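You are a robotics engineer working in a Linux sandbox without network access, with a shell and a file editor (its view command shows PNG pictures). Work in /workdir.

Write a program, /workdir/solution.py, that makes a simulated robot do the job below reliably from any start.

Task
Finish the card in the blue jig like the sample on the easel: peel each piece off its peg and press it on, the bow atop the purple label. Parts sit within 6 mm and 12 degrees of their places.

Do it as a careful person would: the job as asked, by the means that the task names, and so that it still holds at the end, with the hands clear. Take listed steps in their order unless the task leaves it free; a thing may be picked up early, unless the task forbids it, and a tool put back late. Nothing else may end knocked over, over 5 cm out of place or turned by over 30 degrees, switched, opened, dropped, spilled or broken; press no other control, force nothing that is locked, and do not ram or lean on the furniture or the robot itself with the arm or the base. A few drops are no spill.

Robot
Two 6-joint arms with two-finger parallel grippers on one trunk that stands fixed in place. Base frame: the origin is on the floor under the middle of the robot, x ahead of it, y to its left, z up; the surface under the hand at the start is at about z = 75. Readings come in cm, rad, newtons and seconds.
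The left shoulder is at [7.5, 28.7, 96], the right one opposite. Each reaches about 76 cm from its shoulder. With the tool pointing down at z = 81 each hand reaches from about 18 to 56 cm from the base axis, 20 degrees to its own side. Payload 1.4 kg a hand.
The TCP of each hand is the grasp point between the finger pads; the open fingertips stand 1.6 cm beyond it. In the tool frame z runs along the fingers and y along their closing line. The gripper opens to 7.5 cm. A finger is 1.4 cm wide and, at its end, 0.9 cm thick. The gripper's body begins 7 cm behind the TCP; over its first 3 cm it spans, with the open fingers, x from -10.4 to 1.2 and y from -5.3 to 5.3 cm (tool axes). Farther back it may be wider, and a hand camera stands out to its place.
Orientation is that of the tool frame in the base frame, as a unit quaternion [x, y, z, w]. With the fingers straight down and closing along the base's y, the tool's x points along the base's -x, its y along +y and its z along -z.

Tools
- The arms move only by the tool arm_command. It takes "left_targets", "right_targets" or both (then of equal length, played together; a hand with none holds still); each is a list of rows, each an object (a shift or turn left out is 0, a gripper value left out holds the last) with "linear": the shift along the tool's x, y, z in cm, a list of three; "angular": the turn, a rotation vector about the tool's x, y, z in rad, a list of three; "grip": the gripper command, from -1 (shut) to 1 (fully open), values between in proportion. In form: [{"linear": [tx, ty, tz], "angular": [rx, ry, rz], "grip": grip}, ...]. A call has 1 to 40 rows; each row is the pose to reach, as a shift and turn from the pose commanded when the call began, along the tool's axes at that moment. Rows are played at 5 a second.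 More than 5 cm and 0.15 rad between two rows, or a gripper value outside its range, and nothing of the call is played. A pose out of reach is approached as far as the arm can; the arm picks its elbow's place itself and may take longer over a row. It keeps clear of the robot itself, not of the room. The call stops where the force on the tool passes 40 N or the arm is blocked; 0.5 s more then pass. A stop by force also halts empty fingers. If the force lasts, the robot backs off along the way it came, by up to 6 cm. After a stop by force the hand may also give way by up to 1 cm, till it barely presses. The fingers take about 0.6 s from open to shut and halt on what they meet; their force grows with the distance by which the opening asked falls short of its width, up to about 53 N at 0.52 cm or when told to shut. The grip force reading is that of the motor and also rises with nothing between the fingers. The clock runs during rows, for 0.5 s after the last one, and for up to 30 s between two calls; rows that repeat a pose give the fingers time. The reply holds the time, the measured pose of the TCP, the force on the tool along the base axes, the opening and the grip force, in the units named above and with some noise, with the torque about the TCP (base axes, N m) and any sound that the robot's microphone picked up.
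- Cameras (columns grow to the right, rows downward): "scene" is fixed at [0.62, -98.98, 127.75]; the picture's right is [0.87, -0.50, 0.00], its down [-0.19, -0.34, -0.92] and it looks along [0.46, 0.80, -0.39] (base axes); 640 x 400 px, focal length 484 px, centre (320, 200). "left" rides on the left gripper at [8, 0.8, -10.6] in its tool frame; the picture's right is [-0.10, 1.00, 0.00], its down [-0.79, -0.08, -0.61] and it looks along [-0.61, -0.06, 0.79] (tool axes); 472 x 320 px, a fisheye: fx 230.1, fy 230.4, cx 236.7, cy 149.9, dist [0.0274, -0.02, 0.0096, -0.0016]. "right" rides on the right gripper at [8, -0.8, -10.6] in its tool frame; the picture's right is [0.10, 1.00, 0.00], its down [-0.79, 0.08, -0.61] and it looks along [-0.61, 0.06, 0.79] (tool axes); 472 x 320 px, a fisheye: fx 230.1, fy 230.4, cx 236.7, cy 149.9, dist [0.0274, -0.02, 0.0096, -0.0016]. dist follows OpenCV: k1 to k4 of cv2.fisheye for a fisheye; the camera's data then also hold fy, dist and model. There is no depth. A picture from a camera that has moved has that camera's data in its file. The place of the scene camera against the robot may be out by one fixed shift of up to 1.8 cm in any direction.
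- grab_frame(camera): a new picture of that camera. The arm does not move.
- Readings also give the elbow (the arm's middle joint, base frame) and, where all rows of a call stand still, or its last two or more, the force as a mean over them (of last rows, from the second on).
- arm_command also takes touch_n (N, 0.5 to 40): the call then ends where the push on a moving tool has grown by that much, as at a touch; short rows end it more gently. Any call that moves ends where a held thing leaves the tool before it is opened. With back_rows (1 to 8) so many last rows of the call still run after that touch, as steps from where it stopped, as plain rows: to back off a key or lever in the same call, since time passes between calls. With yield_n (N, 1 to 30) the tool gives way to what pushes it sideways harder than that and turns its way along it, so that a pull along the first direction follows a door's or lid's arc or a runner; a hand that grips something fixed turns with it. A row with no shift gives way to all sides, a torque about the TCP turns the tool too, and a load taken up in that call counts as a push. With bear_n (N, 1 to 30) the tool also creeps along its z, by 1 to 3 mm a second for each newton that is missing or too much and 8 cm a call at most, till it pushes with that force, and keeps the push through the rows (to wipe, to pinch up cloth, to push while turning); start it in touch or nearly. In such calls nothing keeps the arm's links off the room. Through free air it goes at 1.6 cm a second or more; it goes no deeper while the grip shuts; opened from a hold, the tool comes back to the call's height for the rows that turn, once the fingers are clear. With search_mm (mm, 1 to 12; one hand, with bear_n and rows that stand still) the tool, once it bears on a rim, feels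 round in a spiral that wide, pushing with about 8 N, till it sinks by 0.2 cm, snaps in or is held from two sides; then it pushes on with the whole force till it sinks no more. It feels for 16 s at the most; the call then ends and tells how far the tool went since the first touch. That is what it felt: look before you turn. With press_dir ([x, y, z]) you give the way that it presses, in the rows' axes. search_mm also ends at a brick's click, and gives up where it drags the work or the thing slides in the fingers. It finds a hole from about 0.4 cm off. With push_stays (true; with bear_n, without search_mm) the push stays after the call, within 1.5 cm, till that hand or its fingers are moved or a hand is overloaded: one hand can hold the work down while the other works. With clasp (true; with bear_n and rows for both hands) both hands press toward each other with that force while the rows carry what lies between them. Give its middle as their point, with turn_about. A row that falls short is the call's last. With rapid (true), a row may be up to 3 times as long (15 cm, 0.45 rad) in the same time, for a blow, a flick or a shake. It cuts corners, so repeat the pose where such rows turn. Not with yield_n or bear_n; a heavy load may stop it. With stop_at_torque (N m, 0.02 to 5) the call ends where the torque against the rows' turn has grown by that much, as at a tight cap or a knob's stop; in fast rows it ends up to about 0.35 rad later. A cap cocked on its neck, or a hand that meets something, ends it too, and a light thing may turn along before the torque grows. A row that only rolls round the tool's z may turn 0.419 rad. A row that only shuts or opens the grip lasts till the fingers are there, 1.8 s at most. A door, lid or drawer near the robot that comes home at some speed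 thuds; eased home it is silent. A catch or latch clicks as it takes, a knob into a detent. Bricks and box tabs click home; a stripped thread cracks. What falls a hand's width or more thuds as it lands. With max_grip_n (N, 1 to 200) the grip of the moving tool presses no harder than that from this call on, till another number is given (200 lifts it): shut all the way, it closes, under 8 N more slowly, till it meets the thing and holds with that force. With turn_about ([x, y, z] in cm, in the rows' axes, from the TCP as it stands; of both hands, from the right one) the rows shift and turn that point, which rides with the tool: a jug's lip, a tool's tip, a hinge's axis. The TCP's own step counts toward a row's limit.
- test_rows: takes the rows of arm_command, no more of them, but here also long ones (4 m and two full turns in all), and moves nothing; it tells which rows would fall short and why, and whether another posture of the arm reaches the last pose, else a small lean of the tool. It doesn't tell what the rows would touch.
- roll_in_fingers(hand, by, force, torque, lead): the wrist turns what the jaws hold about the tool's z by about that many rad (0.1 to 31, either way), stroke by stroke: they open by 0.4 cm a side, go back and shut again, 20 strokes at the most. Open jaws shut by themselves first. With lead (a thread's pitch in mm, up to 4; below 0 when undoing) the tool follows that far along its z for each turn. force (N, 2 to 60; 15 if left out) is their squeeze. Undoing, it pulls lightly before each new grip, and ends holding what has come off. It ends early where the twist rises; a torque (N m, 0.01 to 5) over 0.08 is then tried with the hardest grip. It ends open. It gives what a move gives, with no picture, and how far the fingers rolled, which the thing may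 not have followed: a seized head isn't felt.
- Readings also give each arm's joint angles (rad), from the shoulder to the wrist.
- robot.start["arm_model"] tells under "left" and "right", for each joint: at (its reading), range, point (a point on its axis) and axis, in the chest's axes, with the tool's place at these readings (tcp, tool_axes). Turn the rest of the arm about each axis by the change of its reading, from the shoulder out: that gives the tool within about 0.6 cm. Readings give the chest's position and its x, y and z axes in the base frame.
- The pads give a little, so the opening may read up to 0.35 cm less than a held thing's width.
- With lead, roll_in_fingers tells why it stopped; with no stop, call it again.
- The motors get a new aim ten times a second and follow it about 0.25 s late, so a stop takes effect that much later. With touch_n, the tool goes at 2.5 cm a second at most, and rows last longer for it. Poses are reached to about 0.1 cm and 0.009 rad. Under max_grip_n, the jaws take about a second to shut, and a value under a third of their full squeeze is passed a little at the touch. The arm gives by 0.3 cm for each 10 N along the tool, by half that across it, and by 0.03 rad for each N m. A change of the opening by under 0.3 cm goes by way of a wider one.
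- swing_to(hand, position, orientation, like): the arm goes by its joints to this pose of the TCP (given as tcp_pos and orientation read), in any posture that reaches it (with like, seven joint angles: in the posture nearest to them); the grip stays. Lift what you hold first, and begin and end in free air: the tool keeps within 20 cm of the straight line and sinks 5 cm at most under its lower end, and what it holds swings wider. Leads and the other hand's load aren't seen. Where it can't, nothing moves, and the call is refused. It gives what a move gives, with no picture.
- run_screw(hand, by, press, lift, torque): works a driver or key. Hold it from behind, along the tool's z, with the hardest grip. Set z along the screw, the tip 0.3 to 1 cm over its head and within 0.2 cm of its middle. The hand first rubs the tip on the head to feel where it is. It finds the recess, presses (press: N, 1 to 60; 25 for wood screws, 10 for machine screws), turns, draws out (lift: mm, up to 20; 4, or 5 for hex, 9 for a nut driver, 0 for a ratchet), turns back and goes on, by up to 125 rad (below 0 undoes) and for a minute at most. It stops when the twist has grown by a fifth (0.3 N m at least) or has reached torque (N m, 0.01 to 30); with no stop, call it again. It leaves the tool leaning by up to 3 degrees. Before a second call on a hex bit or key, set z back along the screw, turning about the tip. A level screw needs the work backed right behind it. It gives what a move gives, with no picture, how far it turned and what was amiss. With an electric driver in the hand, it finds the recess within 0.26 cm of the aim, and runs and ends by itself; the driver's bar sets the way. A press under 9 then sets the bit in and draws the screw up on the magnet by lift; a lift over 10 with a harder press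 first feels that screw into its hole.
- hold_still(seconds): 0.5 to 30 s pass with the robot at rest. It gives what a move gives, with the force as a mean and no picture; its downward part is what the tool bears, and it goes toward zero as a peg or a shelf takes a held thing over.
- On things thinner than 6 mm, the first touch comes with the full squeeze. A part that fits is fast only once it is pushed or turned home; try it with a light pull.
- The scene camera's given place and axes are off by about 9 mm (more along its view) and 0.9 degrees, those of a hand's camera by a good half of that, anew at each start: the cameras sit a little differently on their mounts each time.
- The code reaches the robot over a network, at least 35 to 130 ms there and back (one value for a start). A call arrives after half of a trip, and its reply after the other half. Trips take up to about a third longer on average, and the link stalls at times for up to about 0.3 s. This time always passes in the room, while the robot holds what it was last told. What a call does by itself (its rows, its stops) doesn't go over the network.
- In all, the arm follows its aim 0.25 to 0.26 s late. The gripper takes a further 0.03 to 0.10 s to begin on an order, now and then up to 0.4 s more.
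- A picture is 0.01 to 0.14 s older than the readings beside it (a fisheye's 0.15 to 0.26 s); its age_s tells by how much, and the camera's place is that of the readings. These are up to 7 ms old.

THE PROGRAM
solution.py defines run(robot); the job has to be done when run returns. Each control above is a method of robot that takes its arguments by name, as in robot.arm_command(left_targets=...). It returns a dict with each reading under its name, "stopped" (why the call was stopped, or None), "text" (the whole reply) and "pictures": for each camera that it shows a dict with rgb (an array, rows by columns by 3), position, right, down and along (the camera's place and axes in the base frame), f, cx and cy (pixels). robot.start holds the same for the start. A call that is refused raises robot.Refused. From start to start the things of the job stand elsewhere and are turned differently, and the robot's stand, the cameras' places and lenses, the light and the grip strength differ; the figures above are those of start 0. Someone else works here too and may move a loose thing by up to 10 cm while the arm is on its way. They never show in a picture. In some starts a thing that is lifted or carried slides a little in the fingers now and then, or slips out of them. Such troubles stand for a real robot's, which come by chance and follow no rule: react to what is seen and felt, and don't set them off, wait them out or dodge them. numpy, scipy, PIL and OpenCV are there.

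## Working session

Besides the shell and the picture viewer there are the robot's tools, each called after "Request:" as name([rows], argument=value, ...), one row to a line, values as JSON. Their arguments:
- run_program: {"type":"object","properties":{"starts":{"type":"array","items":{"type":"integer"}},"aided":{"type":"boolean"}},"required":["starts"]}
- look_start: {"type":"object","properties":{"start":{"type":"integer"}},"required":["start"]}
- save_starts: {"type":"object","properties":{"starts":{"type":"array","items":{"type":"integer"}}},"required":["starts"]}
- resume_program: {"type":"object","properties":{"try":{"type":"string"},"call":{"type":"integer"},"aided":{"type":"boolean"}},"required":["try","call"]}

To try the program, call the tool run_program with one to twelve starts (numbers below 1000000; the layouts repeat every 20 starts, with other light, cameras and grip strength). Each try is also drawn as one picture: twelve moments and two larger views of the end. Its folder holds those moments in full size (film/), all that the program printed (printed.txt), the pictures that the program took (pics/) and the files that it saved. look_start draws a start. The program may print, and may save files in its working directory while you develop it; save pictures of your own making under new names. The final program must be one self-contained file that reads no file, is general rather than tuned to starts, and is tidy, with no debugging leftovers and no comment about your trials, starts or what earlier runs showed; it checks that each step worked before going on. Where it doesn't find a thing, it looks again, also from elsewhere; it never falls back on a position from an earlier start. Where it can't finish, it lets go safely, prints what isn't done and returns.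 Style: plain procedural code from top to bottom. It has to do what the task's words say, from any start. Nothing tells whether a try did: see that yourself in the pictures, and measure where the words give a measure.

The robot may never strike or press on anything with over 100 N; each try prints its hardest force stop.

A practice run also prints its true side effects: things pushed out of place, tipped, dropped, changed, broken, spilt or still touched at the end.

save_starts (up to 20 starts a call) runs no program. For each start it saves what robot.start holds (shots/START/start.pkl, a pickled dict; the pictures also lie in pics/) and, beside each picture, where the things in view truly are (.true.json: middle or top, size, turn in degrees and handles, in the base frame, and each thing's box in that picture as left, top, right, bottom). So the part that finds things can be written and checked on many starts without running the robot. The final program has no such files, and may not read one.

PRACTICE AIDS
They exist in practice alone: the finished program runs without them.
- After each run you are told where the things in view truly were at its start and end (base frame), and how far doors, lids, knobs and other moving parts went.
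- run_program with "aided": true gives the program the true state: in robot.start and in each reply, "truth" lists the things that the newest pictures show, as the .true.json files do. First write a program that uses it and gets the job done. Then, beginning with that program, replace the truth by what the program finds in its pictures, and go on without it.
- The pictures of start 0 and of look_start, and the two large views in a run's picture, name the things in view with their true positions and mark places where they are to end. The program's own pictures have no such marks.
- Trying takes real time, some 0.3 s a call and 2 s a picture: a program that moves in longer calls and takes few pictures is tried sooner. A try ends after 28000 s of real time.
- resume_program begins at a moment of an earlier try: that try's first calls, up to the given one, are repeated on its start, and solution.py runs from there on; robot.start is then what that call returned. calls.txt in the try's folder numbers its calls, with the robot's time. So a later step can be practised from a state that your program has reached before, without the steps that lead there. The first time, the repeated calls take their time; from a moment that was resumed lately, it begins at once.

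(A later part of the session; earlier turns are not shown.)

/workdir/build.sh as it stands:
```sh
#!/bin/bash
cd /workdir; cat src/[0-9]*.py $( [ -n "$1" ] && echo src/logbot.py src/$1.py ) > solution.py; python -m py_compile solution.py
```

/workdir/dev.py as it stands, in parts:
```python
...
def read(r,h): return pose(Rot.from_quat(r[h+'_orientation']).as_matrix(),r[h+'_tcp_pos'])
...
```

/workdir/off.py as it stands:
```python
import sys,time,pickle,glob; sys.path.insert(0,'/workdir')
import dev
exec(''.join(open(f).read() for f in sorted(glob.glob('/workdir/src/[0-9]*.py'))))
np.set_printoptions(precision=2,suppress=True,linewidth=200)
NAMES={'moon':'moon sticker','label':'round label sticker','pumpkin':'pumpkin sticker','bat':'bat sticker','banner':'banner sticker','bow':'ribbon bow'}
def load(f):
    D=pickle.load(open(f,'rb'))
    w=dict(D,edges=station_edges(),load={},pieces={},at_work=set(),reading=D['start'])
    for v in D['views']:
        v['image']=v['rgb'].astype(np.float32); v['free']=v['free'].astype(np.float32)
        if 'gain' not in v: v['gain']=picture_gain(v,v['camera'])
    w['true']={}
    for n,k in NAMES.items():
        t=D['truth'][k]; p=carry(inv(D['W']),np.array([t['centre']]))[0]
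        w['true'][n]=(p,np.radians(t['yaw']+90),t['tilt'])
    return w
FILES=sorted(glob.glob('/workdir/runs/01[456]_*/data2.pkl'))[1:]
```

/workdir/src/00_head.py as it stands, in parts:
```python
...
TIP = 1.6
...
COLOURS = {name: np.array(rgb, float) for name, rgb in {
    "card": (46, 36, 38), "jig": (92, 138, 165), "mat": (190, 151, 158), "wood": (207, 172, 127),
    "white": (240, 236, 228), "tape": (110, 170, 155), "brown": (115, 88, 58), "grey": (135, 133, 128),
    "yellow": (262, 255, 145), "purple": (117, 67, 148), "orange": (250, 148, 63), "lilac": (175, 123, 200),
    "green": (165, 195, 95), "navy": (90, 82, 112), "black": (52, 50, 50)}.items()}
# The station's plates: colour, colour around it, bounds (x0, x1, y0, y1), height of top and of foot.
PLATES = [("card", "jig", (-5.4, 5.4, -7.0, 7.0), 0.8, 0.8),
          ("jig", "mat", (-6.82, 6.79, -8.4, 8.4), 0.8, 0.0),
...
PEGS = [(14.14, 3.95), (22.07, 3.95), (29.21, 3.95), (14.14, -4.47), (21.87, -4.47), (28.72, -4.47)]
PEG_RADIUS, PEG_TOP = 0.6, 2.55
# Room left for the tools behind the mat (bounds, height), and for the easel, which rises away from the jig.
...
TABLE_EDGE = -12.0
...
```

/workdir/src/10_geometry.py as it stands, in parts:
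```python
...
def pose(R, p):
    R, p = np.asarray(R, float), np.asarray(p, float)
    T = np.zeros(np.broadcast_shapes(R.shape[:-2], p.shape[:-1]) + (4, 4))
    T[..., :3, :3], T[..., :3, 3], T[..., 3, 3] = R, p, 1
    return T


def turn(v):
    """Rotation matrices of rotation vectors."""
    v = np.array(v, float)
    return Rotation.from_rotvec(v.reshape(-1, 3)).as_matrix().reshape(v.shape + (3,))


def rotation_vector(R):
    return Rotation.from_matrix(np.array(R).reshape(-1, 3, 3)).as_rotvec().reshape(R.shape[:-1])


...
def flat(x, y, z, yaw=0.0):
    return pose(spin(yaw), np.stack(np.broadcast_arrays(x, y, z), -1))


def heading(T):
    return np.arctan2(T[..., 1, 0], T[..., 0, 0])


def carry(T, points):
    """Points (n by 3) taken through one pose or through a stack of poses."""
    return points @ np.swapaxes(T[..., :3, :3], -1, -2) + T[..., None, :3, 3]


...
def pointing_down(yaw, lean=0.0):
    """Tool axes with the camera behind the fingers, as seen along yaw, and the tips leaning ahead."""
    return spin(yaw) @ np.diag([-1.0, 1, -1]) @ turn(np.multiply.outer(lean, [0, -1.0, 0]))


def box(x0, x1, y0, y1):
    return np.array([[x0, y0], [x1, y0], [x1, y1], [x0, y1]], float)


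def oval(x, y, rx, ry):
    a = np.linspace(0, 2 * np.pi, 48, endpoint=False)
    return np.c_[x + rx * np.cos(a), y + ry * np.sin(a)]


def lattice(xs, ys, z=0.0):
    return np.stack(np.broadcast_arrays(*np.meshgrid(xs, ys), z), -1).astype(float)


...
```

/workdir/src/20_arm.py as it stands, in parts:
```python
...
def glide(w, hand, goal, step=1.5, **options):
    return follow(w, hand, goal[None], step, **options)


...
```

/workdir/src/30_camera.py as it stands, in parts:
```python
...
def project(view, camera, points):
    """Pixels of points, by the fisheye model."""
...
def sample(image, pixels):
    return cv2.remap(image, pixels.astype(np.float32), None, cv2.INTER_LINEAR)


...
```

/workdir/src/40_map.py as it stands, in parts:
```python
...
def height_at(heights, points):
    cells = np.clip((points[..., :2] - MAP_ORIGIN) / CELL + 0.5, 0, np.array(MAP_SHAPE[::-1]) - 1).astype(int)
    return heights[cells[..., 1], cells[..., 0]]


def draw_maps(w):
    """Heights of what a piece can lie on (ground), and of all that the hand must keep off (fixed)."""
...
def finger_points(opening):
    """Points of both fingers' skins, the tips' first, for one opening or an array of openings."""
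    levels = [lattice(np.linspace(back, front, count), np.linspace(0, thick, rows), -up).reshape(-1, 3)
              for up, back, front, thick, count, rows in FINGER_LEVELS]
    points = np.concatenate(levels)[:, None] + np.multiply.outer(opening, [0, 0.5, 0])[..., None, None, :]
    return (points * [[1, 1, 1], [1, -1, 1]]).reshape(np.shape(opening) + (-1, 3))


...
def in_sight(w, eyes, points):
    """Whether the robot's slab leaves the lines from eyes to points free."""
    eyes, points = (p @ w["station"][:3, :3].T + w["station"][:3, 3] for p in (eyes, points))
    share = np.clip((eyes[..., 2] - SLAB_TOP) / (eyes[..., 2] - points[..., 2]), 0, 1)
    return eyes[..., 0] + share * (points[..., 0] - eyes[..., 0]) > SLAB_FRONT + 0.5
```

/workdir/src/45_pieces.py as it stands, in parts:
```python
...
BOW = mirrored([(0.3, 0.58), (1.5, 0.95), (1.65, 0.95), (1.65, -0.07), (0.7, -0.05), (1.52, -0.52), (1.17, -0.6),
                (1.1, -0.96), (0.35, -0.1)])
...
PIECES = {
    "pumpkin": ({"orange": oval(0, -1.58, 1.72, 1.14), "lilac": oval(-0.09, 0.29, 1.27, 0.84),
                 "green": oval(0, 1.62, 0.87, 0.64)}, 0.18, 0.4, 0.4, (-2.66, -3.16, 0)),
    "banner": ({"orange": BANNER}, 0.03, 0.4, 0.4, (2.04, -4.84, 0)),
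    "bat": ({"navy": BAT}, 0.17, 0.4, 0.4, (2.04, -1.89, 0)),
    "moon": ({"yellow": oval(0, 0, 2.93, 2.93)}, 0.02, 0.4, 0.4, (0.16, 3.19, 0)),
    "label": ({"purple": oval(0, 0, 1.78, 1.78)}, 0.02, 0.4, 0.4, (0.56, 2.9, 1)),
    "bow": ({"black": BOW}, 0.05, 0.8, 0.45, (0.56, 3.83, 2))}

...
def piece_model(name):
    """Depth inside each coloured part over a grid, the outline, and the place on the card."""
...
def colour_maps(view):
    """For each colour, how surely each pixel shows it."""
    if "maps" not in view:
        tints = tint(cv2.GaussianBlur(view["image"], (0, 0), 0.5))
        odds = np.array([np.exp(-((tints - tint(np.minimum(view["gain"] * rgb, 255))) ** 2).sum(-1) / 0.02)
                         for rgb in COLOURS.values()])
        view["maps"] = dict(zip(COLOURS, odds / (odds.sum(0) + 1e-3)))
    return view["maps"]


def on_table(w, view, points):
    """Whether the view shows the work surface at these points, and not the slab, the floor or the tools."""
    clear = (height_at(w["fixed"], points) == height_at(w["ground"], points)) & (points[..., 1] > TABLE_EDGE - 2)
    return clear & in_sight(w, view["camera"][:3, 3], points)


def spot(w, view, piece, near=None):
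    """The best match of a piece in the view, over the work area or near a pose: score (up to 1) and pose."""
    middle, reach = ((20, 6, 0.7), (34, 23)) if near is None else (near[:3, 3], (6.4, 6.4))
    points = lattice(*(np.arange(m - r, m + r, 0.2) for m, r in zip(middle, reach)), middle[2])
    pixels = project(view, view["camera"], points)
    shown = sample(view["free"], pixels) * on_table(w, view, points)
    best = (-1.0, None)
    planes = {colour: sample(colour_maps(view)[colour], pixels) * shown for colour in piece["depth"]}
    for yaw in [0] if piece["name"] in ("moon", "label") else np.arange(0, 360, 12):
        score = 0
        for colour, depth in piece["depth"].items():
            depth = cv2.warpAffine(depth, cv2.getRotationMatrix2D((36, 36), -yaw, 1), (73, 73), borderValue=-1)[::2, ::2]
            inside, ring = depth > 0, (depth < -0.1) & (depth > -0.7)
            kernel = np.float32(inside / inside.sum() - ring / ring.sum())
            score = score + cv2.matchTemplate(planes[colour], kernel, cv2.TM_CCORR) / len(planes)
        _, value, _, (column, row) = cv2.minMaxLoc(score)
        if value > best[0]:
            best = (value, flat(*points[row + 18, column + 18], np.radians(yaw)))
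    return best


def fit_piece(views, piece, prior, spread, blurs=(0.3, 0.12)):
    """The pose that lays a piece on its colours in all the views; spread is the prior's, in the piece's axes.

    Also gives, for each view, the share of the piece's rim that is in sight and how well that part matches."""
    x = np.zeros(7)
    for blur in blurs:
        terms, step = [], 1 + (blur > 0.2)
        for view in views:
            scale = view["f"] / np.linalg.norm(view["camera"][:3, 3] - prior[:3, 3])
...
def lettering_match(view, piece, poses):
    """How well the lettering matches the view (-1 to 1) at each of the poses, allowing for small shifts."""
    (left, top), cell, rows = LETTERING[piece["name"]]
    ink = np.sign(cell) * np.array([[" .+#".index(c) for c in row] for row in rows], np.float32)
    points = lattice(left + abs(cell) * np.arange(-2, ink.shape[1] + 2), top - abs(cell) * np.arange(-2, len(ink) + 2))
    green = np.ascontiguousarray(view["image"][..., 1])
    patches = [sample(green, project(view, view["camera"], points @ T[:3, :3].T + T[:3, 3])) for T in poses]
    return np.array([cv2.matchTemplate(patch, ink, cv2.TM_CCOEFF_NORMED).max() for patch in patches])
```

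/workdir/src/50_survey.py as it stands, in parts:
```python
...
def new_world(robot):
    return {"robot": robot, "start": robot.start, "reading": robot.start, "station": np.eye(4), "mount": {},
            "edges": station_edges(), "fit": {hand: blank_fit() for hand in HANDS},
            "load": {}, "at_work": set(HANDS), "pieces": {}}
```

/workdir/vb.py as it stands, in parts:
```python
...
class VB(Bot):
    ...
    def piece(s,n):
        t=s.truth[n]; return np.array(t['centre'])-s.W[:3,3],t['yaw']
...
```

View /workdir/v/a.png

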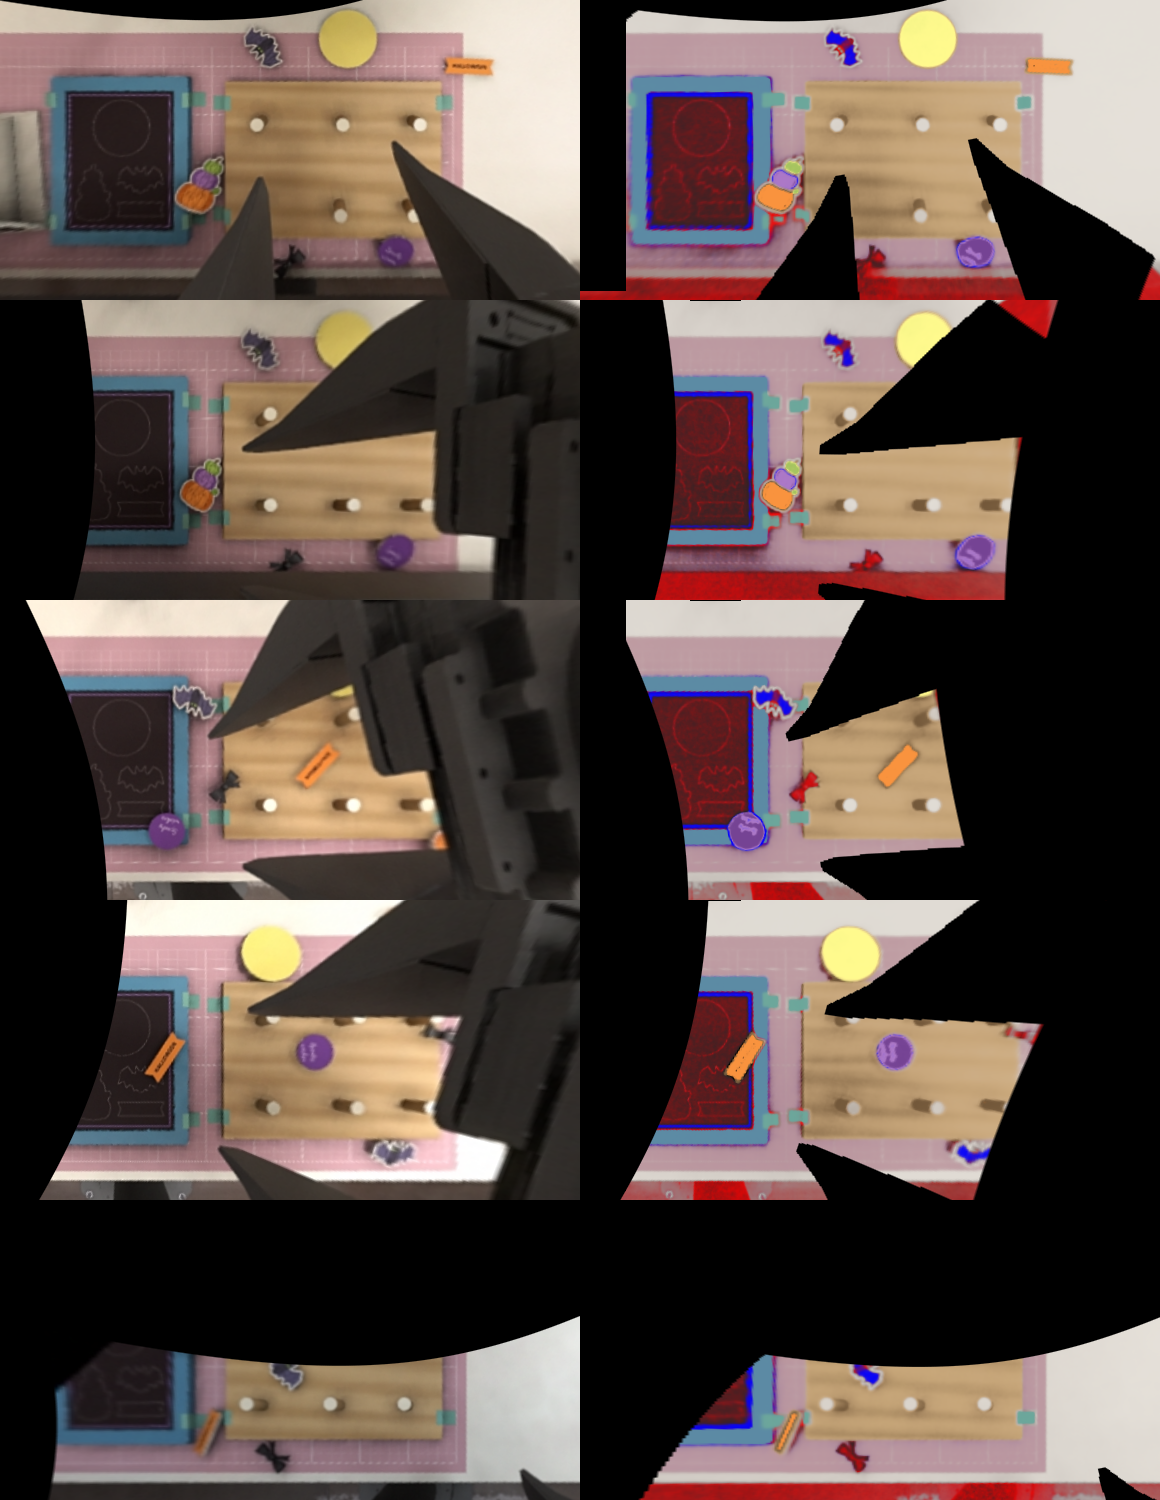

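```bash
cd /workdir && cat > sub.py <<'E'
def sub(f,a,b):
    s=open(f).read(); assert s.count(a)==1,(f,a,s.count(a)); open(f,'w').write(s.replace(a,b))
def cut(f,a,b,new):
    s=open(f).read(); assert s.count(a)==1,(f,a,s.count(a)); i=s.index(a); j=s.index(b,i+len(a)) if b else len(s); open(f,'w').write(s[:i]+new+s[j:])
E
python - <<'E'
from sub import *
f='src/45_pieces.py'
sub(f,'''        view["maps"] = dict(zip(COLOURS, odds / (odds.sum(0) + 1e-3)))
''','''        maps = dict(zip(COLOURS, odds / (odds.sum(0) + 1e-3)))
        view["maps"] = dict(maps, dark=maps["black"] + maps["card"], navy=maps["navy"] + 0.7 * maps["black"])
''')
sub(f,'{"black": BOW}','{"dark": BOW}')
cut(f,'def on_table','def fit_piece','''def spot(w, view, piece, near=None):
    """The best match of a piece in the view, over the work area or near a pose: score (up to 1) and pose."""
    middle, reach = ((20, 6, 0.7), (36, 23)) if near is None else (near[:3, 3], (6.4, 6.4))
    points = lattice(*(np.arange(m - r, m + r, 0.2) for m, r in zip(middle, reach)), middle[2])
    pixels = project(view, view["camera"], points)
    shown = sample(view["free"], pixels)
    planes = {colour: sample(colour_maps(view)[colour], pixels) for colour in piece["depth"]}
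    places = points[18:-18, 18:-18]
    allowed = height_at(w["fixed"], places) == height_at(w["ground"], places)
    allowed &= (places[..., 1] > TABLE_EDGE) & in_sight(w, view["camera"][:3, 3], places)
    best = (-1.0, None)
    for yaw in [0] if piece["name"] in ("moon", "label") else np.arange(0, 360, 12):
        score = 0
        for colour, depth in piece["depth"].items():
            depth = cv2.warpAffine(depth, cv2.getRotationMatrix2D((36, 36), -yaw, 1), (73, 73), borderValue=-1)[::2, ::2]
            inside, ring = np.float32(depth > 0), np.float32((depth < -0.1) & (depth > -0.7))
            score += cv2.matchTemplate(planes[colour] * shown, inside / inside.sum(), cv2.TM_CCORR)
            score -= cv2.matchTemplate(planes[colour], 1.5 * ring / ring.sum(), cv2.TM_CCORR)
        _, value, _, (column, row) = cv2.minMaxLoc(score * allowed / len(planes))
        if value > best[0]:
            best = (value, flat(*places[row, column], np.radians(yaw)))
    return best


''')
E
cat > /tmp/b.py <<'E'
exec(open('/workdir/off.py').read())
M={n:piece_model(n) for n in PIECES}
R={n:[] for n in M}
for f in FILES:
    w=load(f); draw_maps(w); t0=time.time()
    S=[v for v in w['views'] if v['tag']=='survey']
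    for n,P in M.items():
        p=w['true'][n][0]; o=[]
        for v in S:
            s,T=spot(w,v,P)
            if s<.2: continue
            T,sh,m=fit_piece([v],P,T,(.3,.3,.3,1,1,1))
            o.append((np.linalg.norm((T[:3,3]-p)[:2])<1.2,s,sh[0],m[0]))
        R[n].append(o)
    print(round(time.time()-t0,1),end=' ')
for n in M:
    print(n)
    for f,o in zip(FILES,R[n]):
        print('  ',f[18:25],'true',' '.join('%2.0f/%2.0f/%2.0f'%(a*99,b*99,c*99) for k,a,b,c in sorted(o)[::-1][:3] if k),' | false',' '.join('%2.0f/%2.0f/%2.0f'%(a*99,b*99,c*99) for k,a,b,c in sorted([x for x in o if not x[0]])[::-1][:2]))
E
python /tmp/b.py
```

```text
8.5 6.5 7.6 9.6 10.6 9.9 9.7 7.8 6.8 8.0 7.1 pumpkin
   start17 true 71/99/94 71/99/94 71/99/94  | false 
   start0/ true 79/99/95 71/99/94 48/60/94  | false 
   start12 true 73/99/95 71/99/94 67/99/94  | false 
   start19 true 75/99/94 73/99/94 72/99/94  | false 
   start2/ true 75/99/94 72/99/93 60/99/94  | false 
   start3/ true 74/99/95 68/99/94 50/82/93  | false 
   start5/ true 76/99/95 71/90/94  | false 
   start7/ true 76/99/94 66/80/94 62/99/94  | false 
   start9/ true 75/99/94 69/99/94 64/99/93  | false 
   start16 true 75/99/93 69/99/94 50/63/93  | false 
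   start2/ true 75/99/94 73/99/94 60/99/93  | false 
banner
   start17 true 87/99/98 82/99/97 80/99/97  | false 58/99/64 52/99/86
   start0/ true 82/99/97 81/99/97 80/99/96  | false 60/99/62 60/97/70
   start12 true 84/99/97 77/88/93 54/99/96  | false 60/99/71 59/99/72
   start19 true 80/99/97 70/99/96  | false 59/99/72 59/99/91
   start2/ true 71/99/97 64/99/97 62/89/94  | false 56/99/85 28/49/70
   start3/ true 92/99/98 91/99/97 90/99/98  | false 52/99/88
   start5/ true 87/99/96 87/99/96 87/99/96  | false 61/99/65 60/83/78
   start7/ true 82/97/97 79/99/97 61/99/96  | false 44/68/67 25/61/66
   start9/ true 85/99/97 84/99/97 83/99/96  | false 52/99/91 30/40/91
   start16 true 78/99/97 78/99/98 71/99/95  | false 60/99/60 53/99/80
   start2/ true 71/99/98 65/99/97 61/84/95  | false 56/99/82
bat
   start17 true 56/99/95 52/99/94 49/99/93  | false 
   start0/ true 69/99/94 68/99/94 65/99/94  | false 
   start12 true 53/99/94 45/96/92 45/91/93  | false 30/84/68 25/99/76
   start19 true 37/99/92 35/95/91 31/99/87  | false 
   start2/ true 54/99/94 37/99/93 32/99/92  | false 22/74/72 21/98/83
   start3/ true 50/99/93 43/99/94 42/99/94  | false 23/99/77
   start5/ true 56/99/95 43/99/94 41/99/93  | false 21/99/76
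   start7/ true 57/99/94 55/99/94 54/99/94  | false 
   start9/ true 65/99/94 56/99/94 51/99/93  | false 27/99/75 25/99/73
   start16 true 52/99/94 50/99/93 39/99/92  | false 25/99/76 22/99/75
   start2/ true 54/99/94 37/99/94 31/99/92  | false 22/74/72 21/97/83
moon
   start17 true 84/99/99 84/99/98 83/99/97  | false 
   start0/ true 87/99/97 86/99/98 78/82/98  | false 
   start12 true 84/99/98 83/99/98 71/99/96  | false 
   start19 true 84/79/98 83/99/98 83/99/97  | false 
   start2/ true 86/99/98 78/69/98 21/35/98  | false 
   start3/ true 85/99/98 83/99/98 76/99/98  | false 
   start5/ true 85/99/98 82/99/98 82/99/98  | false 
   start7/ true 83/99/98 74/88/98 61/89/98  | false 
   start9/ true 38/94/91 36/97/91 35/99/93  | false 33/54/92
   start16 true 84/99/98 83/99/98 77/99/94  | false 
   start2/ true 87/99/98 77/69/98  | false 
label
   start17 true 72/99/97 66/99/95 58/99/93  | false 
   start0/ true 72/99/96 67/99/94 64/69/96  | false 
   start12 true 62/99/93  | false 39/99/67 32/99/68
   start19 true 67/99/95 63/99/94 41/61/80  | false 
   start2/ true 61/99/93 57/99/88 43/99/90  | false 35/99/70 25/99/73
   start3/ true 70/99/92 60/99/88 59/99/87  | false 
   start5/ true 66/99/92 65/99/94 63/99/92  | false 
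   start7/ true 65/96/93 60/83/92 59/99/90  | false 21/99/74
   start9/ true 61/99/92 59/99/91 58/99/90  | false 
   start16 true 65/99/92 58/99/89 58/99/90  | false 37/99/67
   start2/ true 62/99/94 57/99/89 42/99/90  | false 36/99/69 25/98/72
bow
   start17 true 41/99/87 33/99/75  | false 26/99/87 24/91/82
   start0/ true 74/98/96 66/99/91 62/99/95  | false 27/99/83 24/99/88
   start12 true 73/99/95 72/89/94 70/99/90  | false 
   start19 true 74/99/92 54/99/80 54/99/73  | false 34/99/89 26/99/82
   start2/ true 77/99/92 77/96/93 75/99/90  | false 
   start3/ true 75/99/93 70/99/93 63/99/88  | false 
   start5/ true 65/99/92 63/99/89 46/86/86  | false 27/99/88 24/99/88
   start7/ true 81/99/96 79/99/95 76/99/93  | false 25/99/85
   start9/ true 73/99/93 71/99/90 71/99/96  | false 20/99/56
   start16 true 72/99/93 62/99/92 51/91/92  | false 
   start2/ true 77/97/93 76/99/90 76/99/92  | false 
```

```bash
cd /workdir && cat > /tmp/c.py <<'E'
exec(open('/workdir/off.py').read())
M={n:piece_model(n) for n in PIECES}
def err(T,P,t):
    c=T[:3,3]-T[:3,2]*(P['face']-P['thick']/2)
    dy=np.degrees((heading(T)-t[1]+np.pi)%(2*np.pi)-np.pi)
    return '%5.2f %5.2f %5.2f y%4.0f t%3.0f'%(*(c-t[0]),dy if P['name']!='moon' else 0,np.degrees(np.arccos(T[2,2])))
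for n,P in M.items():
  print(n)
  for f in FILES[:-1]:
    w=load(f); draw_maps(w); t=w['true'][n]
    v=[v for v in w['views'] if v['tag']==n][0]
    if v['agree']<30: continue
    s,T=spot(w,v,P,flat(*t[0]+[0,0,.2]))
    T1,sh,m=fit_piece([v],P,T,(.3,.3,.3,1,1,1))
    V=[u for u in w['views'] if u['tag']!='first' and u['agree']>100]
    _,shs,ms=fit_piece(V,P,T1,(.3,.3,.3,1,1,1),(.3,))
    V=[u for u,a,b in zip(V,shs,ms) if a>.7 and b>.8]
    T2,shs,ms=fit_piece(V,P,T1,(.3,.3,.3,1,1,1))
    ex=''
    if n in LETTERING:
        a=np.radians(np.arange(0,360,3)) if n=='label' else np.array([0,np.pi])
        sc=lettering_match(v,P,T1@flat(0,0,0,a)); T1=T1@flat(0,0,0,a[sc.argmax()]); far=np.cos(a-a[sc.argmax()])<.9
        ex='%.2f/%.2f'%(sc.max(),sc[far].max())
        sc=np.mean([lettering_match(u,P,T2@flat(0,0,0,a)) for u in V],0); T2=T2@flat(0,0,0,a[sc.argmax()]); far=np.cos(a-a[sc.argmax()])<.9
        ex+=' %.2f/%.2f'%(sc.max(),sc[far].max())
    print('  ',f[18:25],'tilt%3d'%t[2],'%.2f %.2f'%(s,m[0]),'|',err(T1,P,t),'|',len(V),err(T2,P,t),ex)
E
python /tmp/c.py
```

```text
pumpkin
   start17 tilt 14 0.80 0.95 | -0.11  0.01  0.02 y   0 t  9 | 5 -0.13  0.00  0.04 y   0 t 14 
   start0/ tilt  0 0.81 0.96 | -0.36 -0.01 -0.03 y  -0 t  3 | 3 -0.36  0.00  0.04 y   0 t  0 
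   start12 tilt  0 0.81 0.96 | -0.33  0.02  0.07 y  -0 t  2 | 7 -0.36  0.04  0.00 y  -0 t  1 
   start19 tilt  0 -0.00 0.00 |  2.40  2.40 -0.00 y-123 tnan | 8  2.14  1.73  0.41 y-125 t 14 
   start2/ tilt  0 0.80 0.96 | -0.27 -0.05 -0.08 y  -0 t  1 | 8 -0.26 -0.04 -0.01 y   0 t  1 
   start3/ tilt 13 0.78 0.96 | -0.29  0.04  0.01 y   0 t  5 | 7 -0.32  0.04 -0.05 y  -1 t 14 
   start5/ tilt  0 0.81 0.95 | -0.28 -0.11 -0.07 y   1 t  2 | 4 -0.28 -0.10 -0.03 y   1 t  1 
   start7/ tilt  7 0.64 0.95 | -0.25 -0.05 -0.06 y  -0 t  3 | 7 -0.24 -0.07 -0.05 y   1 t  7 
   start9/ tilt  0 0.83 0.96 | -0.34 -0.09 -0.04 y  -0 t  3 | 6 -0.37 -0.09  0.01 y   0 t  2 
   start16 tilt  0 0.79 0.96 | -0.10 -0.09  0.08 y   1 t  5 | 4 -0.07 -0.09  0.10 y   1 t  2 
banner/tmp/c.py:6: RuntimeWarning: invalid value encountered in arccos
  return '%5.2f %5.2f %5.2f y%4.0f t%3.0f'%(*(c-t[0]),dy if P['name']!='moon' else 0,np.degrees(np.arccos(T[2,2])))
Traceback (most recent call last):
  File "/tmp/c.py", line 22, in <module>
    sc=lettering_match(v,P,T1@flat(0,0,0,a)); T1=T1@flat(0,0,0,a[sc.argmax()]); far=np.cos(a-a[sc.argmax()])<.9
  File "<string>", line 676, in lettering_match
cv2.error: OpenCV(4.12.0) /io/opencv/modules/imgproc/src/templmatch.cpp:1168: error: (-215:Assertion failed) (depth == CV_8U || depth == CV_32F) && type == _templ.type() && _img.dims() <= 2 in function 'matchTemplate'
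```

```bash
cd /workdir && python - <<'E'
from sub import *
sub('src/45_pieces.py','ink = np.sign(cell) * np.array([[" .+#".index(c) for c in row] for row in rows], np.float32)','ink = np.float32([[np.sign(cell) * " .+#".index(c) for c in row] for row in rows])')
E
sed -i 's/^for n,P in M.items():/for n,P in list(M.items())[1:]:/' /tmp/c.py; python /tmp/c.py 2>&1 | grep -v -i warn
```

```text
banner
   start17 tilt  0 0.88 0.99 | -0.36 -0.06 -0.52 y   0 t  3 | 7 -0.36 -0.07 -0.08 y   1 t  1 0.85/0.67 0.82/0.70
   start0/ tilt  0 0.85 0.98 | -0.19 -0.08  0.00 y  -1 t  4 | 6 -0.19 -0.06  0.04 y  -1 t  4 0.85/0.72 0.82/0.69
   start12 tilt 24 0.78 0.98 | -0.10  0.08 -0.47 y  -1 t  0 | 8 -0.15  0.07 -0.06 y  -1 t 19 0.89/0.71 0.79/0.65
   start19 tilt 25 0.72 0.99 | -0.20 -0.08 -0.17 y   1 t 27 | 5 -0.20 -0.13 -0.03 y   0 t 28 0.89/0.69 0.78/0.65
   start2/ tilt  0 0.78 0.99 | -0.33  0.03 -0.11 y  -1 t 13 | 9 -0.37  0.05 -0.08 y   0 t  6 0.87/0.67 0.78/0.68
   start3/ tilt  0 0.93 0.99 | -0.24 -0.01 -0.18 y   0 t  1 | 9 -0.23 -0.02 -0.04 y   0 t  1 0.91/0.70 0.86/0.71
   start5/ tilt  1 0.88 0.98 | -0.17 -0.03 -0.18 y   1 t  2 | 7 -0.18 -0.04  0.09 y   1 t  1 0.87/0.68 0.80/0.69
   start7/ tilt 22 0.77 0.99 | -0.05  0.11 -0.22 y  -0 t 19 | 9 -0.04  0.09 -0.04 y  -0 t 29 0.86/0.75 0.61/0.51
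   start9/ tilt  0 0.84 0.99 | -0.27  0.09 -0.40 y   0 t  1 | 9 -0.27  0.11 -0.04 y   0 t  2 0.85/0.69 0.80/0.70
   start16 tilt  0 0.82 0.99 | -0.37 -0.10 -0.38 y  -0 t  2 | 5 -0.36 -0.09 -0.05 y  -0 t  3 0.88/0.69 0.86/0.72
bat
   start17 tilt  0 0.64 0.95 | -0.20 -0.10 -0.10 y  -0 t  1 | 7 -0.18 -0.10 -0.07 y  -0 t  3 
   start0/ tilt  0 0.69 0.95 | -0.18 -0.02 -0.26 y   1 t  9 | 11 -0.21 -0.00 -0.02 y   0 t  2 
   start12 tilt  0 0.62 0.95 | -0.20 -0.13 -0.27 y  -0 t  9 | 6 -0.20 -0.11 -0.01 y  -0 t  1 
   start19 tilt  9 0.36 0.86 | -0.23  0.01 -0.18 y  -0 t  3 | 7 -0.23  0.06 -0.06 y   0 t  9 
   start2/ tilt 15 0.57 0.96 | -0.07  0.06 -0.11 y  -1 t 16 | 4 -0.06  0.07 -0.01 y  -0 t 18 
   start3/ tilt 16 0.49 0.94 | -0.12 -0.08 -0.46 y   1 t  1 | 5 -0.15 -0.08 -0.06 y  -0 t 16 
   start5/ tilt 12 0.63 0.96 | -0.26  0.15 -0.09 y   0 t 12 | 9 -0.26  0.17  0.00 y   0 t 13 
   start7/ tilt  0 0.66 0.96 | -0.14 -0.01 -0.13 y  -0 t  3 | 10 -0.16  0.01 -0.02 y   0 t  3 
   start9/ tilt  0 0.65 0.96 | -0.29  0.02 -0.16 y   0 t  6 | 5 -0.30  0.04 -0.01 y   0 t  3 
   start16 tilt  0 0.64 0.95 | -0.35  0.06 -0.23 y  -0 t  2 | 5 -0.37  0.08 -0.01 y  -0 t  5 
moon
   start17 tilt  0 0.87 1.00 | -0.26 -0.09 -0.42 y   0 t  2 | 6 -0.22 -0.08 -0.10 y   0 t  0 
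   start0/ tilt  0 0.90 0.99 | -0.28 -0.14 -0.06 y   0 t  2 | 5 -0.27 -0.15  0.01 y   0 t  2 
   start12 tilt 10 0.88 0.99 | -0.15  0.18 -0.11 y   0 t  4 | 9 -0.17  0.11  0.01 y   0 t 11 
   start19 tilt  1 0.85 0.99 | -0.12  0.01 -0.22 y   0 t  1 | 5 -0.13  0.01  0.03 y   0 t  1 
   start2/ tilt  0 0.87 0.99 | -0.11 -0.04 -0.19 y   0 t  2 | 4 -0.13 -0.09 -0.06 y   0 t  0 
   start3/ tilt  9 0.87 1.00 | -0.27 -0.12 -0.00 y   0 t  8 | 6 -0.23 -0.12  0.02 y   0 t  9 
   start5/ tilt  6 0.88 0.99 | -0.20 -0.14 -0.27 y   0 t  1 | 7 -0.21 -0.09 -0.10 y   0 t  5 
   start7/ tilt 15 0.89 1.00 | -0.27 -0.02 -0.32 y   0 t  1 | 8 -0.18 -0.04 -0.05 y   0 t 17 
   start9/ tilt  0 0.86 0.99 | -0.17 -0.05  0.04 y   0 t  1 | 5 -0.16 -0.05 -0.06 y   0 t  1 
   start16 tilt  0 0.75 0.98 | -0.20 -0.04 -0.06 y   0 t  2 | 5 -0.25 -0.10 -0.02 y   0 t  1 
label
   start17 tilt 12 0.71 0.88 | -0.30 -0.01 -0.46 y  -1 t  3 | 9 -0.29 -0.01 -0.03 y  -1 t 12 0.91/0.23 0.82/0.22
   start0/ tilt  0 0.73 0.97 | -0.15 -0.10 -0.45 y   0 t  2 | 7 -0.14 -0.10 -0.03 y   0 t  2 0.94/0.21 0.88/0.21
   start12 tilt  0 0.73 0.96 | -0.18 -0.08 -0.47 y   0 t  1 | 4 -0.17 -0.10 -0.04 y  -1 t  3 0.94/0.22 0.83/0.23
   start19 tilt  0 0.72 0.93 | -0.40  0.07 -0.46 y   0 t  4 | 3 -0.38  0.05 -0.03 y   1 t  2 0.85/0.20 0.79/0.22
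   start2/ tilt 15 0.63 0.96 | -0.28  0.12 -0.02 y  -1 t 19 | 8 -0.30  0.11 -0.08 y  -1 t 17 0.86/0.23 0.78/0.24
   start3/ tilt  0 0.72 0.96 | -0.13 -0.00 -0.11 y   0 t  3 | 7 -0.09  0.09  0.05 y   0 t  3 0.84/0.23 0.86/0.22
   start5/ tilt  0 0.72 0.97 | -0.21  0.00 -0.55 y   0 t  1 | 10 -0.22 -0.00 -0.03 y   0 t  2 0.93/0.21 0.87/0.21
   start7/ tilt  0 0.65 0.94 | -0.33 -0.06 -0.39 y  -0 t  7 | 6 -0.30 -0.13  0.01 y  -1 t  1 0.85/0.25 0.86/0.25
   start9/ tilt  0 0.73 0.97 | -0.19 -0.09 -0.43 y   2 t  1 | 8 -0.15 -0.10  0.01 y  -1 t  3 0.93/0.22 0.85/0.24
   start16 tilt  0 0.71 0.96 | -0.16  0.05 -0.47 y   1 t  7 | 7 -0.15  0.04 -0.03 y   1 t  2 0.91/0.21 0.74/0.21
bow
   start17 tilt  0 0.26 0.68 | -0.32  0.25  0.15 y  -4 t  7 | 1 -0.41  0.21  0.15 y  -2 t 11 
   start0/ tilt  0 0.66 0.96 | -0.24 -0.13 -0.10 y  -0 t  3 | 5 -0.22 -0.14 -0.25 y  -0 t  6 
   start12 tilt  0 0.62 0.92 | -0.23  0.02 -0.27 y   1 t  1 | 9 -0.22  0.06 -0.21 y   1 t  7 
   start19 tilt 31 0.68 0.82 | -0.37 -0.19  0.04 y -14 t  2 | 6 -0.25 -0.16 -0.11 y  -2 t 29 
   start2/ tilt  0 0.79 0.97 | -0.07  0.09  0.13 y  -2 t  8 | 9 -0.18  0.01 -0.19 y  -1 t 10 
   start3/ tilt  0 0.78 0.95 | -0.12  0.04  0.11 y   0 t  7 | 8 -0.21  0.04 -0.17 y   1 t 10 
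   start5/ tilt  0 0.57 0.92 | -0.37 -0.08 -0.05 y  -0 t  3 | 5 -0.37 -0.08 -0.20 y   1 t 10 
   start7/ tilt  0 0.47 0.85 | -0.19  0.13  0.46 y  -1 t  3 | 10 -0.21  0.09 -0.18 y  -1 t 12 
   start9/ tilt  0 0.60 0.93 | -0.26 -0.12 -0.12 y  -1 t  3 | 8 -0.26 -0.14 -0.27 y  -1 t  7 
```

```bash
cd /workdir && python - <<'E'
from sub import *
cut('src/00_head.py','PLATES = [','PEG_RADIUS, PEG_TOP','''PLATES = [("card", "jig", (-5.44, 5.44, -7.05, 7.05), 0.8, 0.8),
          ("jig", "mat", (-6.86, 6.86, -8.46, 8.46), 0.8, 0.0),
          ("wood", "mat", (10.6, 32.43, -7.92, 7.92), 0.6, 0.0),
          ("mat", "white", (-27.6, 34.98, -11.48, 12.97), 0.0, 0.0)]

PEGS = [(14.3, 3.98), (22.3, 3.98), (29.5, 3.98), (14.3, -4.5), (22.1, -4.5), (29.0, -4.5)]
''')
sub('src/45_pieces.py','0.05, 0.8, 0.45,','0.05, 0.8, 0.28,')
E
cat > src/probe.py <<'E'
import re
def run(robot):
    w=new_world(robot); h='right'
    glide(w,h,pose(pointing_down(0.6),[34,-12,92]),4.)
    r=w['reading']; T0=pose(Rotation.from_quat(r[h+'_orientation']).as_matrix(),r[h+'_tcp_pos'])
    rng=np.random.default_rng(0); out=[]
    def test(R,xs,y,z):
        L=inv(T0)@pose(R,np.c_[xs,0*xs+y,0*xs+z])@flat(0,0,-TIP)
        t=robot.test_rows(right_targets=[{'linear':T[:3,3].tolist(),'angular':rotation_vector(T[:3,:3]).tolist()} for T in L])
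        m=re.search(r'row (\d+): ([^;)]*)',t['text'])
        return (xs[int(m.group(1))-1],m.group(2)) if m else (None,'ok')
    for i in range(330):
        yaw=rng.uniform(-30,170) if i%3 else rng.uniform(-20,20); lean=rng.uniform(-35,25) if i%3 else rng.uniform(-12,12); side=rng.uniform(-20,20)*(i%2); z=74.5+rng.uniform(0,1)**2*9; y=-6
        R=pointing_down(np.radians(yaw),np.radians(lean))@turn([np.radians(side),0,0])
        x,why=test(R,np.r_[36,np.arange(32,13,-.5)],y,z)
        out.append((yaw,lean,side,z,x,why))
    pickle.dump(out,open('slab.pkl','wb'))
E
./build.sh probe
```

```text
(no output)
```

Request:
run_program(starts=[2])

```text
start 2: the program ran to its end; ended at 42 s after 331 calls; force stops 0; side effects: none; picture: runs/018_start2/film.png
truly, at the start (base frame, cm): moon sticker middle [44.8, 19.1, 76.0], turned -88.0 degrees; round label sticker middle [27.9, -3.0, 75.7], turned -57.0 degrees; pumpkin sticker middle [37.4, -1.1, 75.8], turned 16.0 degrees; bat sticker middle [30.5, 16.1, 75.7], turned -144.0 degrees; banner sticker middle [28.0, -9.6, 75.2], turned -170.0 degrees; ribbon bow middle [29.7, 10.5, 76.0], turned 22.0 degrees; bare black card middle [36.5, 26.0, 75.7], turned -90.0 degrees; glue stick cap middle [55.0, 24.5, 82.8], turned 90.0 degrees; sample easel middle [42.4, 41.5, 82.5], turned -91.0 degrees; glue stick middle [55.0, 24.5, 79.0], turned 90.0 degrees; punch lever middle [62.8, 6.5, 80.4], turned to -0.0 degrees (shut 0.0, open 17.0); circle punch middle [63.0, 6.5, 77.3], turned 90.0 degrees; purple card strip middle [67.0, 15.5, 75.0], turned 93.0 degrees
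truly, at the end (base frame, cm): moon sticker middle [44.8, 19.1, 76.0], turned -88.0 degrees; round label sticker middle [27.9, -3.0, 75.7], turned -57.0 degrees; pumpkin sticker middle [37.4, -1.1, 75.8], turned 16.0 degrees; bat sticker middle [30.5, 16.1, 75.7], turned -144.0 degrees; banner sticker middle [28.0, -9.6, 75.2], turned -170.0 degrees; ribbon bow middle [29.7, 10.5, 76.0], turned 22.0 degrees; bare black card middle [36.5, 26.0, 75.7], turned -90.0 degrees; glue stick cap middle [55.0, 24.5, 82.8], turned 90.0 degrees; sample easel middle [42.4, 41.5, 82.5], turned -91.0 degrees; glue stick middle [55.0, 24.5, 79.0], turned 90.0 degrees; punch lever middle [62.8, 6.5, 80.4], turned to -0.0 degrees (shut 0.0, open 17.0); circle punch middle [63.0, 6.5, 77.3], turned 90.0 degrees; tablet middle [66.5, -22.4, 75.8], turned 90.0 degrees; purple card strip middle [67.0, 15.5, 75.0], turned 93.0 degrees; burnisher middle [73.0, -7.1, 75.2], turned 90.0 degrees
truly, parts that move: punch lever turns from 0 (shut) to 17 (open) degrees: -0 at the start, -0 to -0 on the way, -0 at the end
```

```bash
cd /workdir && cat > /tmp/d.py <<'E'
exec(open('/workdir/off.py').read())
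D=pickle.load(open('runs/018_start2/slab.pkl','rb'))
from collections import Counter
print(Counter(d[5] for d in D))
D=[d for d in D if d[4] and 'body' in d[5] and d[4]<32]
A=np.array([d[:5] for d in D]); R=pointing_down(np.radians(A[:,0]),np.radians(A[:,1]))@turn(np.radians(A[:,2])[:,None]*[1,0,0])
T=pose(R,np.c_[0*A[:,0],0*A[:,0],A[:,3]]); y=A[:,4]+.25
def model(p):
    m,bot,hw,cx,cz,cr,wr,wz,back=p
    P=[finger_points(7.5),lattice(np.linspace(-back,1.2,7),np.linspace(-5.3,5.3,7),-8.6).reshape(-1,3)]
    P+=[lattice([-back,-4.6,1.2],[-hw,0,hw],z).reshape(-1,3) for z in (-10,-11.6)]
    o=oval(0,0,1,1)[::4]
    P+=[np.c_[o*wr+[wz,0],0*o[:,0]-z] for z in (13,15,17,20)]
    P+=[np.c_[o*cr+[cx,-.8],0*o[:,0]-z] for z in (cz,cz+1.5,cz+3)]
    X=carry(T,np.concatenate(P)); ap=np.maximum(X[...,2]-85,bot-X[...,2]).clip(0)
    return np.where(ap<m,15+np.sqrt(np.maximum(m*m-ap*ap,0))-X[...,0],0).max(-1)
from scipy.optimize import differential_evolution as de
r=de(lambda p:np.log1p(((model(p)-y)/.4)**2).mean(),[(.5,2),(77,82),(5,7),(6,9),(10,13),(.5,3),(2,5),(-5,0),(8,11)],maxiter=40,popsize=8,seed=0,polish=False)
print(r.x,r.fun); e=model(r.x)-y; print(np.percentile(e,[1,5,25,50,75,95,99]))
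for a,k in sorted(zip(A.tolist(),e),key=lambda t:t[1]):
    if abs(k)>.9: print(np.array(a),round(k,1))
E
python /tmp/d.py
```

```text
Counter({"the arm would meet the robot's body": 309, 'joint 4 at its end (1 is at the shoulder': 17, 'joint 6 at its end (1 is at the shoulder': 4})
[ 1.31 79.49  5.    8.37 13.    1.15  2.87 -4.88 10.  ] 0.799221901632583
[-3.31 -1.6  -0.42 -0.01  0.23  0.6   1.  ]
[156.31 -15.74   0.    82.83  26.5 ] -4.9
[125.14 -16.47  -9.21  81.2   26.5 ] -4.1
[167.53 -10.07  -0.    80.    27.5 ] -3.9
[141.69   2.25  -0.    78.76  27.  ] -3.3
[118.72 -18.91 -11.38  80.98  26.  ] -3.3
[135.98  -3.57   0.    79.12  27.5 ] -3.2
[115.22 -18.2  -12.38  81.2   25.  ] -3.2
[134.8    5.84  13.48  79.67  27.5 ] -2.9
[121.55  -5.15   0.    80.06  26.5 ] -2.8
[149.54  22.64   4.15  76.89  24.  ] -2.4
[125.65  18.31   0.    75.64  25.  ] -2.4
[132.65  19.77   4.27  79.29  23.5 ] -2.1
[107.48   0.18 -15.39  78.53  22.5 ] -1.9
[109.73  14.65   0.    78.39  24.  ] -1.7
[113.18  19.07  -6.33  75.01  23.5 ] -1.7
[106.21  21.39   0.    74.96  24.  ] -1.6
[108.25  19.78   0.    74.79  24.  ] -1.5
[142.76   7.09  -8.24  79.8   22.5 ] -1.5
[103.75  -9.24 -14.53  78.46  23.  ] -1.5
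[102.83   4.62 -16.61  77.55  22.  ] -1.5
[132.71   1.17   6.2   82.01  23.5 ] -1.5
[112.6    7.56   0.    80.89  23.  ] -1.4
[106.15  11.06 -16.82  74.6   22.  ] -1.3
[101.07  21.12   0.    75.71  23.5 ] -1.3
[153.02  10.09  -9.05  82.42  20.5 ] -1.2
[83.15 24.15 -0.   80.9  22.5 ] -1.1
[ 80.21 -23.49  -0.    79.88  22.  ] -1.1
[136.54   4.14  -0.    82.36  22.  ] -1.0
[94.04 24.71 17.96 76.4  25.  ] -1.0
[106.65  12.96   5.67  75.57  25.  ] -1.0
[121.47  15.76  -0.    79.53  22.5 ] -1.0
[95.69 18.73 -0.   74.7  23.  ] -0.9
[-17.42   8.55 -16.49  75.9   20.  ] 0.9
[141.98 -24.36  -0.8   74.66  29.  ] 1.0
[129.84 -15.66  11.87  74.96  28.5 ] 1.1
[153.06 -27.36 -17.06  74.54  28.5 ] 1.2
[128.89 -25.9   -6.4   74.5   26.5 ] 1.4
```

```bash
cd /workdir && cat > /tmp/d.py <<'E'
exec(open('/workdir/off.py').read())
D=pickle.load(open('runs/018_start2/slab.pkl','rb'))
D=[d for d in D if d[4] and 'body' in d[5] and d[4]<32]
A=np.array([d[:5] for d in D]); R=pointing_down(np.radians(A[:,0]),np.radians(A[:,1]))@turn(np.radians(A[:,2])[:,None]*[1,0,0])
T=pose(R,np.c_[0*A[:,0],0*A[:,0],A[:,3]]); y=A[:,4]+.25
F=carry(T,finger_points(7.5)[::2])
def bx(x0,x1,h,z0,z1,n,cy=0): return np.concatenate([np.c_[box(x0,x1,cy-h,cy+h),np.full(4,-z)] for z in np.linspace(z0,z1,n)])
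def model(p):
    m,bot=p[:2]
    P=[bx(-p[2],p[3],p[4],p[5],p[5]+p[6],4),bx(-p[7],p[8],p[9],p[10],22,6),bx(p[11],p[11]+p[12],p[13],p[14],p[14]+3,3,-.8)]
    X=np.concatenate([carry(T,np.concatenate(P)),F],1); ap=np.maximum(X[...,2]-85,bot-X[...,2]).clip(0)
    return np.where(ap<m,15+np.sqrt(np.maximum(m*m-ap*ap,0))-X[...,0],0).max(-1)
from scipy.optimize import differential_evolution as de
r=de(lambda p:np.log1p(((model(p)-y)/.5)**2).mean(),[(.5,2),(77,82),(5,11),(0,2),(4,7),(5,9),(1,5),(5,11),(-2,2),(2,5),(6,13),(4,8),(1,5),(.5,3),(9,14)],maxiter=150,popsize=6,seed=0,polish=False,tol=1e-4)
print(r.x,r.fun); e=model(r.x)-y; print(np.percentile(e,[1,5,25,50,75,95,99]))
for a,k in sorted(zip(A.tolist(),e),key=lambda t:t[1]):
    if abs(k)>.8: print(np.array(a),round(k,1))
E
time python /tmp/d.py
```

```text
[ 1.34 79.85  9.31  0.59  6.1   5.    3.66  7.34  0.87  3.02  9.49  7.77  1.61  0.79 13.  ] 0.31251267636303126
[-2.09 -0.95 -0.17  0.02  0.16  0.37  0.71]
[-27.06  16.82  19.25  82.75  19.  ] -3.7
[-19.52  -0.41  -0.    83.    18.  ] -2.4
[-18.73 -20.78   0.    81.43  18.  ] -2.3
[132.65  19.77   4.27  79.29  23.5 ] -2.1
[-16.28  -6.19  12.16  80.85  17.5 ] -1.8
[-14.03  -9.9    9.49  81.16  17.5 ] -1.6
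[-24.34 -27.54   6.82  78.27  18.  ] -1.6
[142.76   7.09  -8.24  79.8   22.5 ] -1.5
[132.71   1.17   6.2   82.01  23.5 ] -1.4
[112.6    7.56   0.    80.89  23.  ] -1.4
[165.11 -28.55  -0.    75.9   31.  ] -1.2
[-24.95 -23.91  -0.    79.32  18.5 ] -1.2
[153.02  10.09  -9.05  82.42  20.5 ] -1.2
[ -6.9    2.01 -15.87  83.44  17.5 ] -1.1
[131.43 -33.64  -0.    76.52  29.  ] -1.0
[136.54   4.14  -0.    82.36  22.  ] -1.0
[-25.96 -20.82  14.82  75.6   17.5 ] -0.9
[121.47  15.76  -0.    79.53  22.5 ] -0.9
[ -6.58 -20.16   0.    76.33  16.5 ] -0.9
[128.89 -25.9   -6.4   74.5   26.5 ] 0.8
[149.54  22.64   4.15  76.89  24.  ] 1.3
[156.31 -15.74   0.    82.83  26.5 ] 1.5
real	0m46.779s
user	0m35.176s
sys	0m11.787s
```

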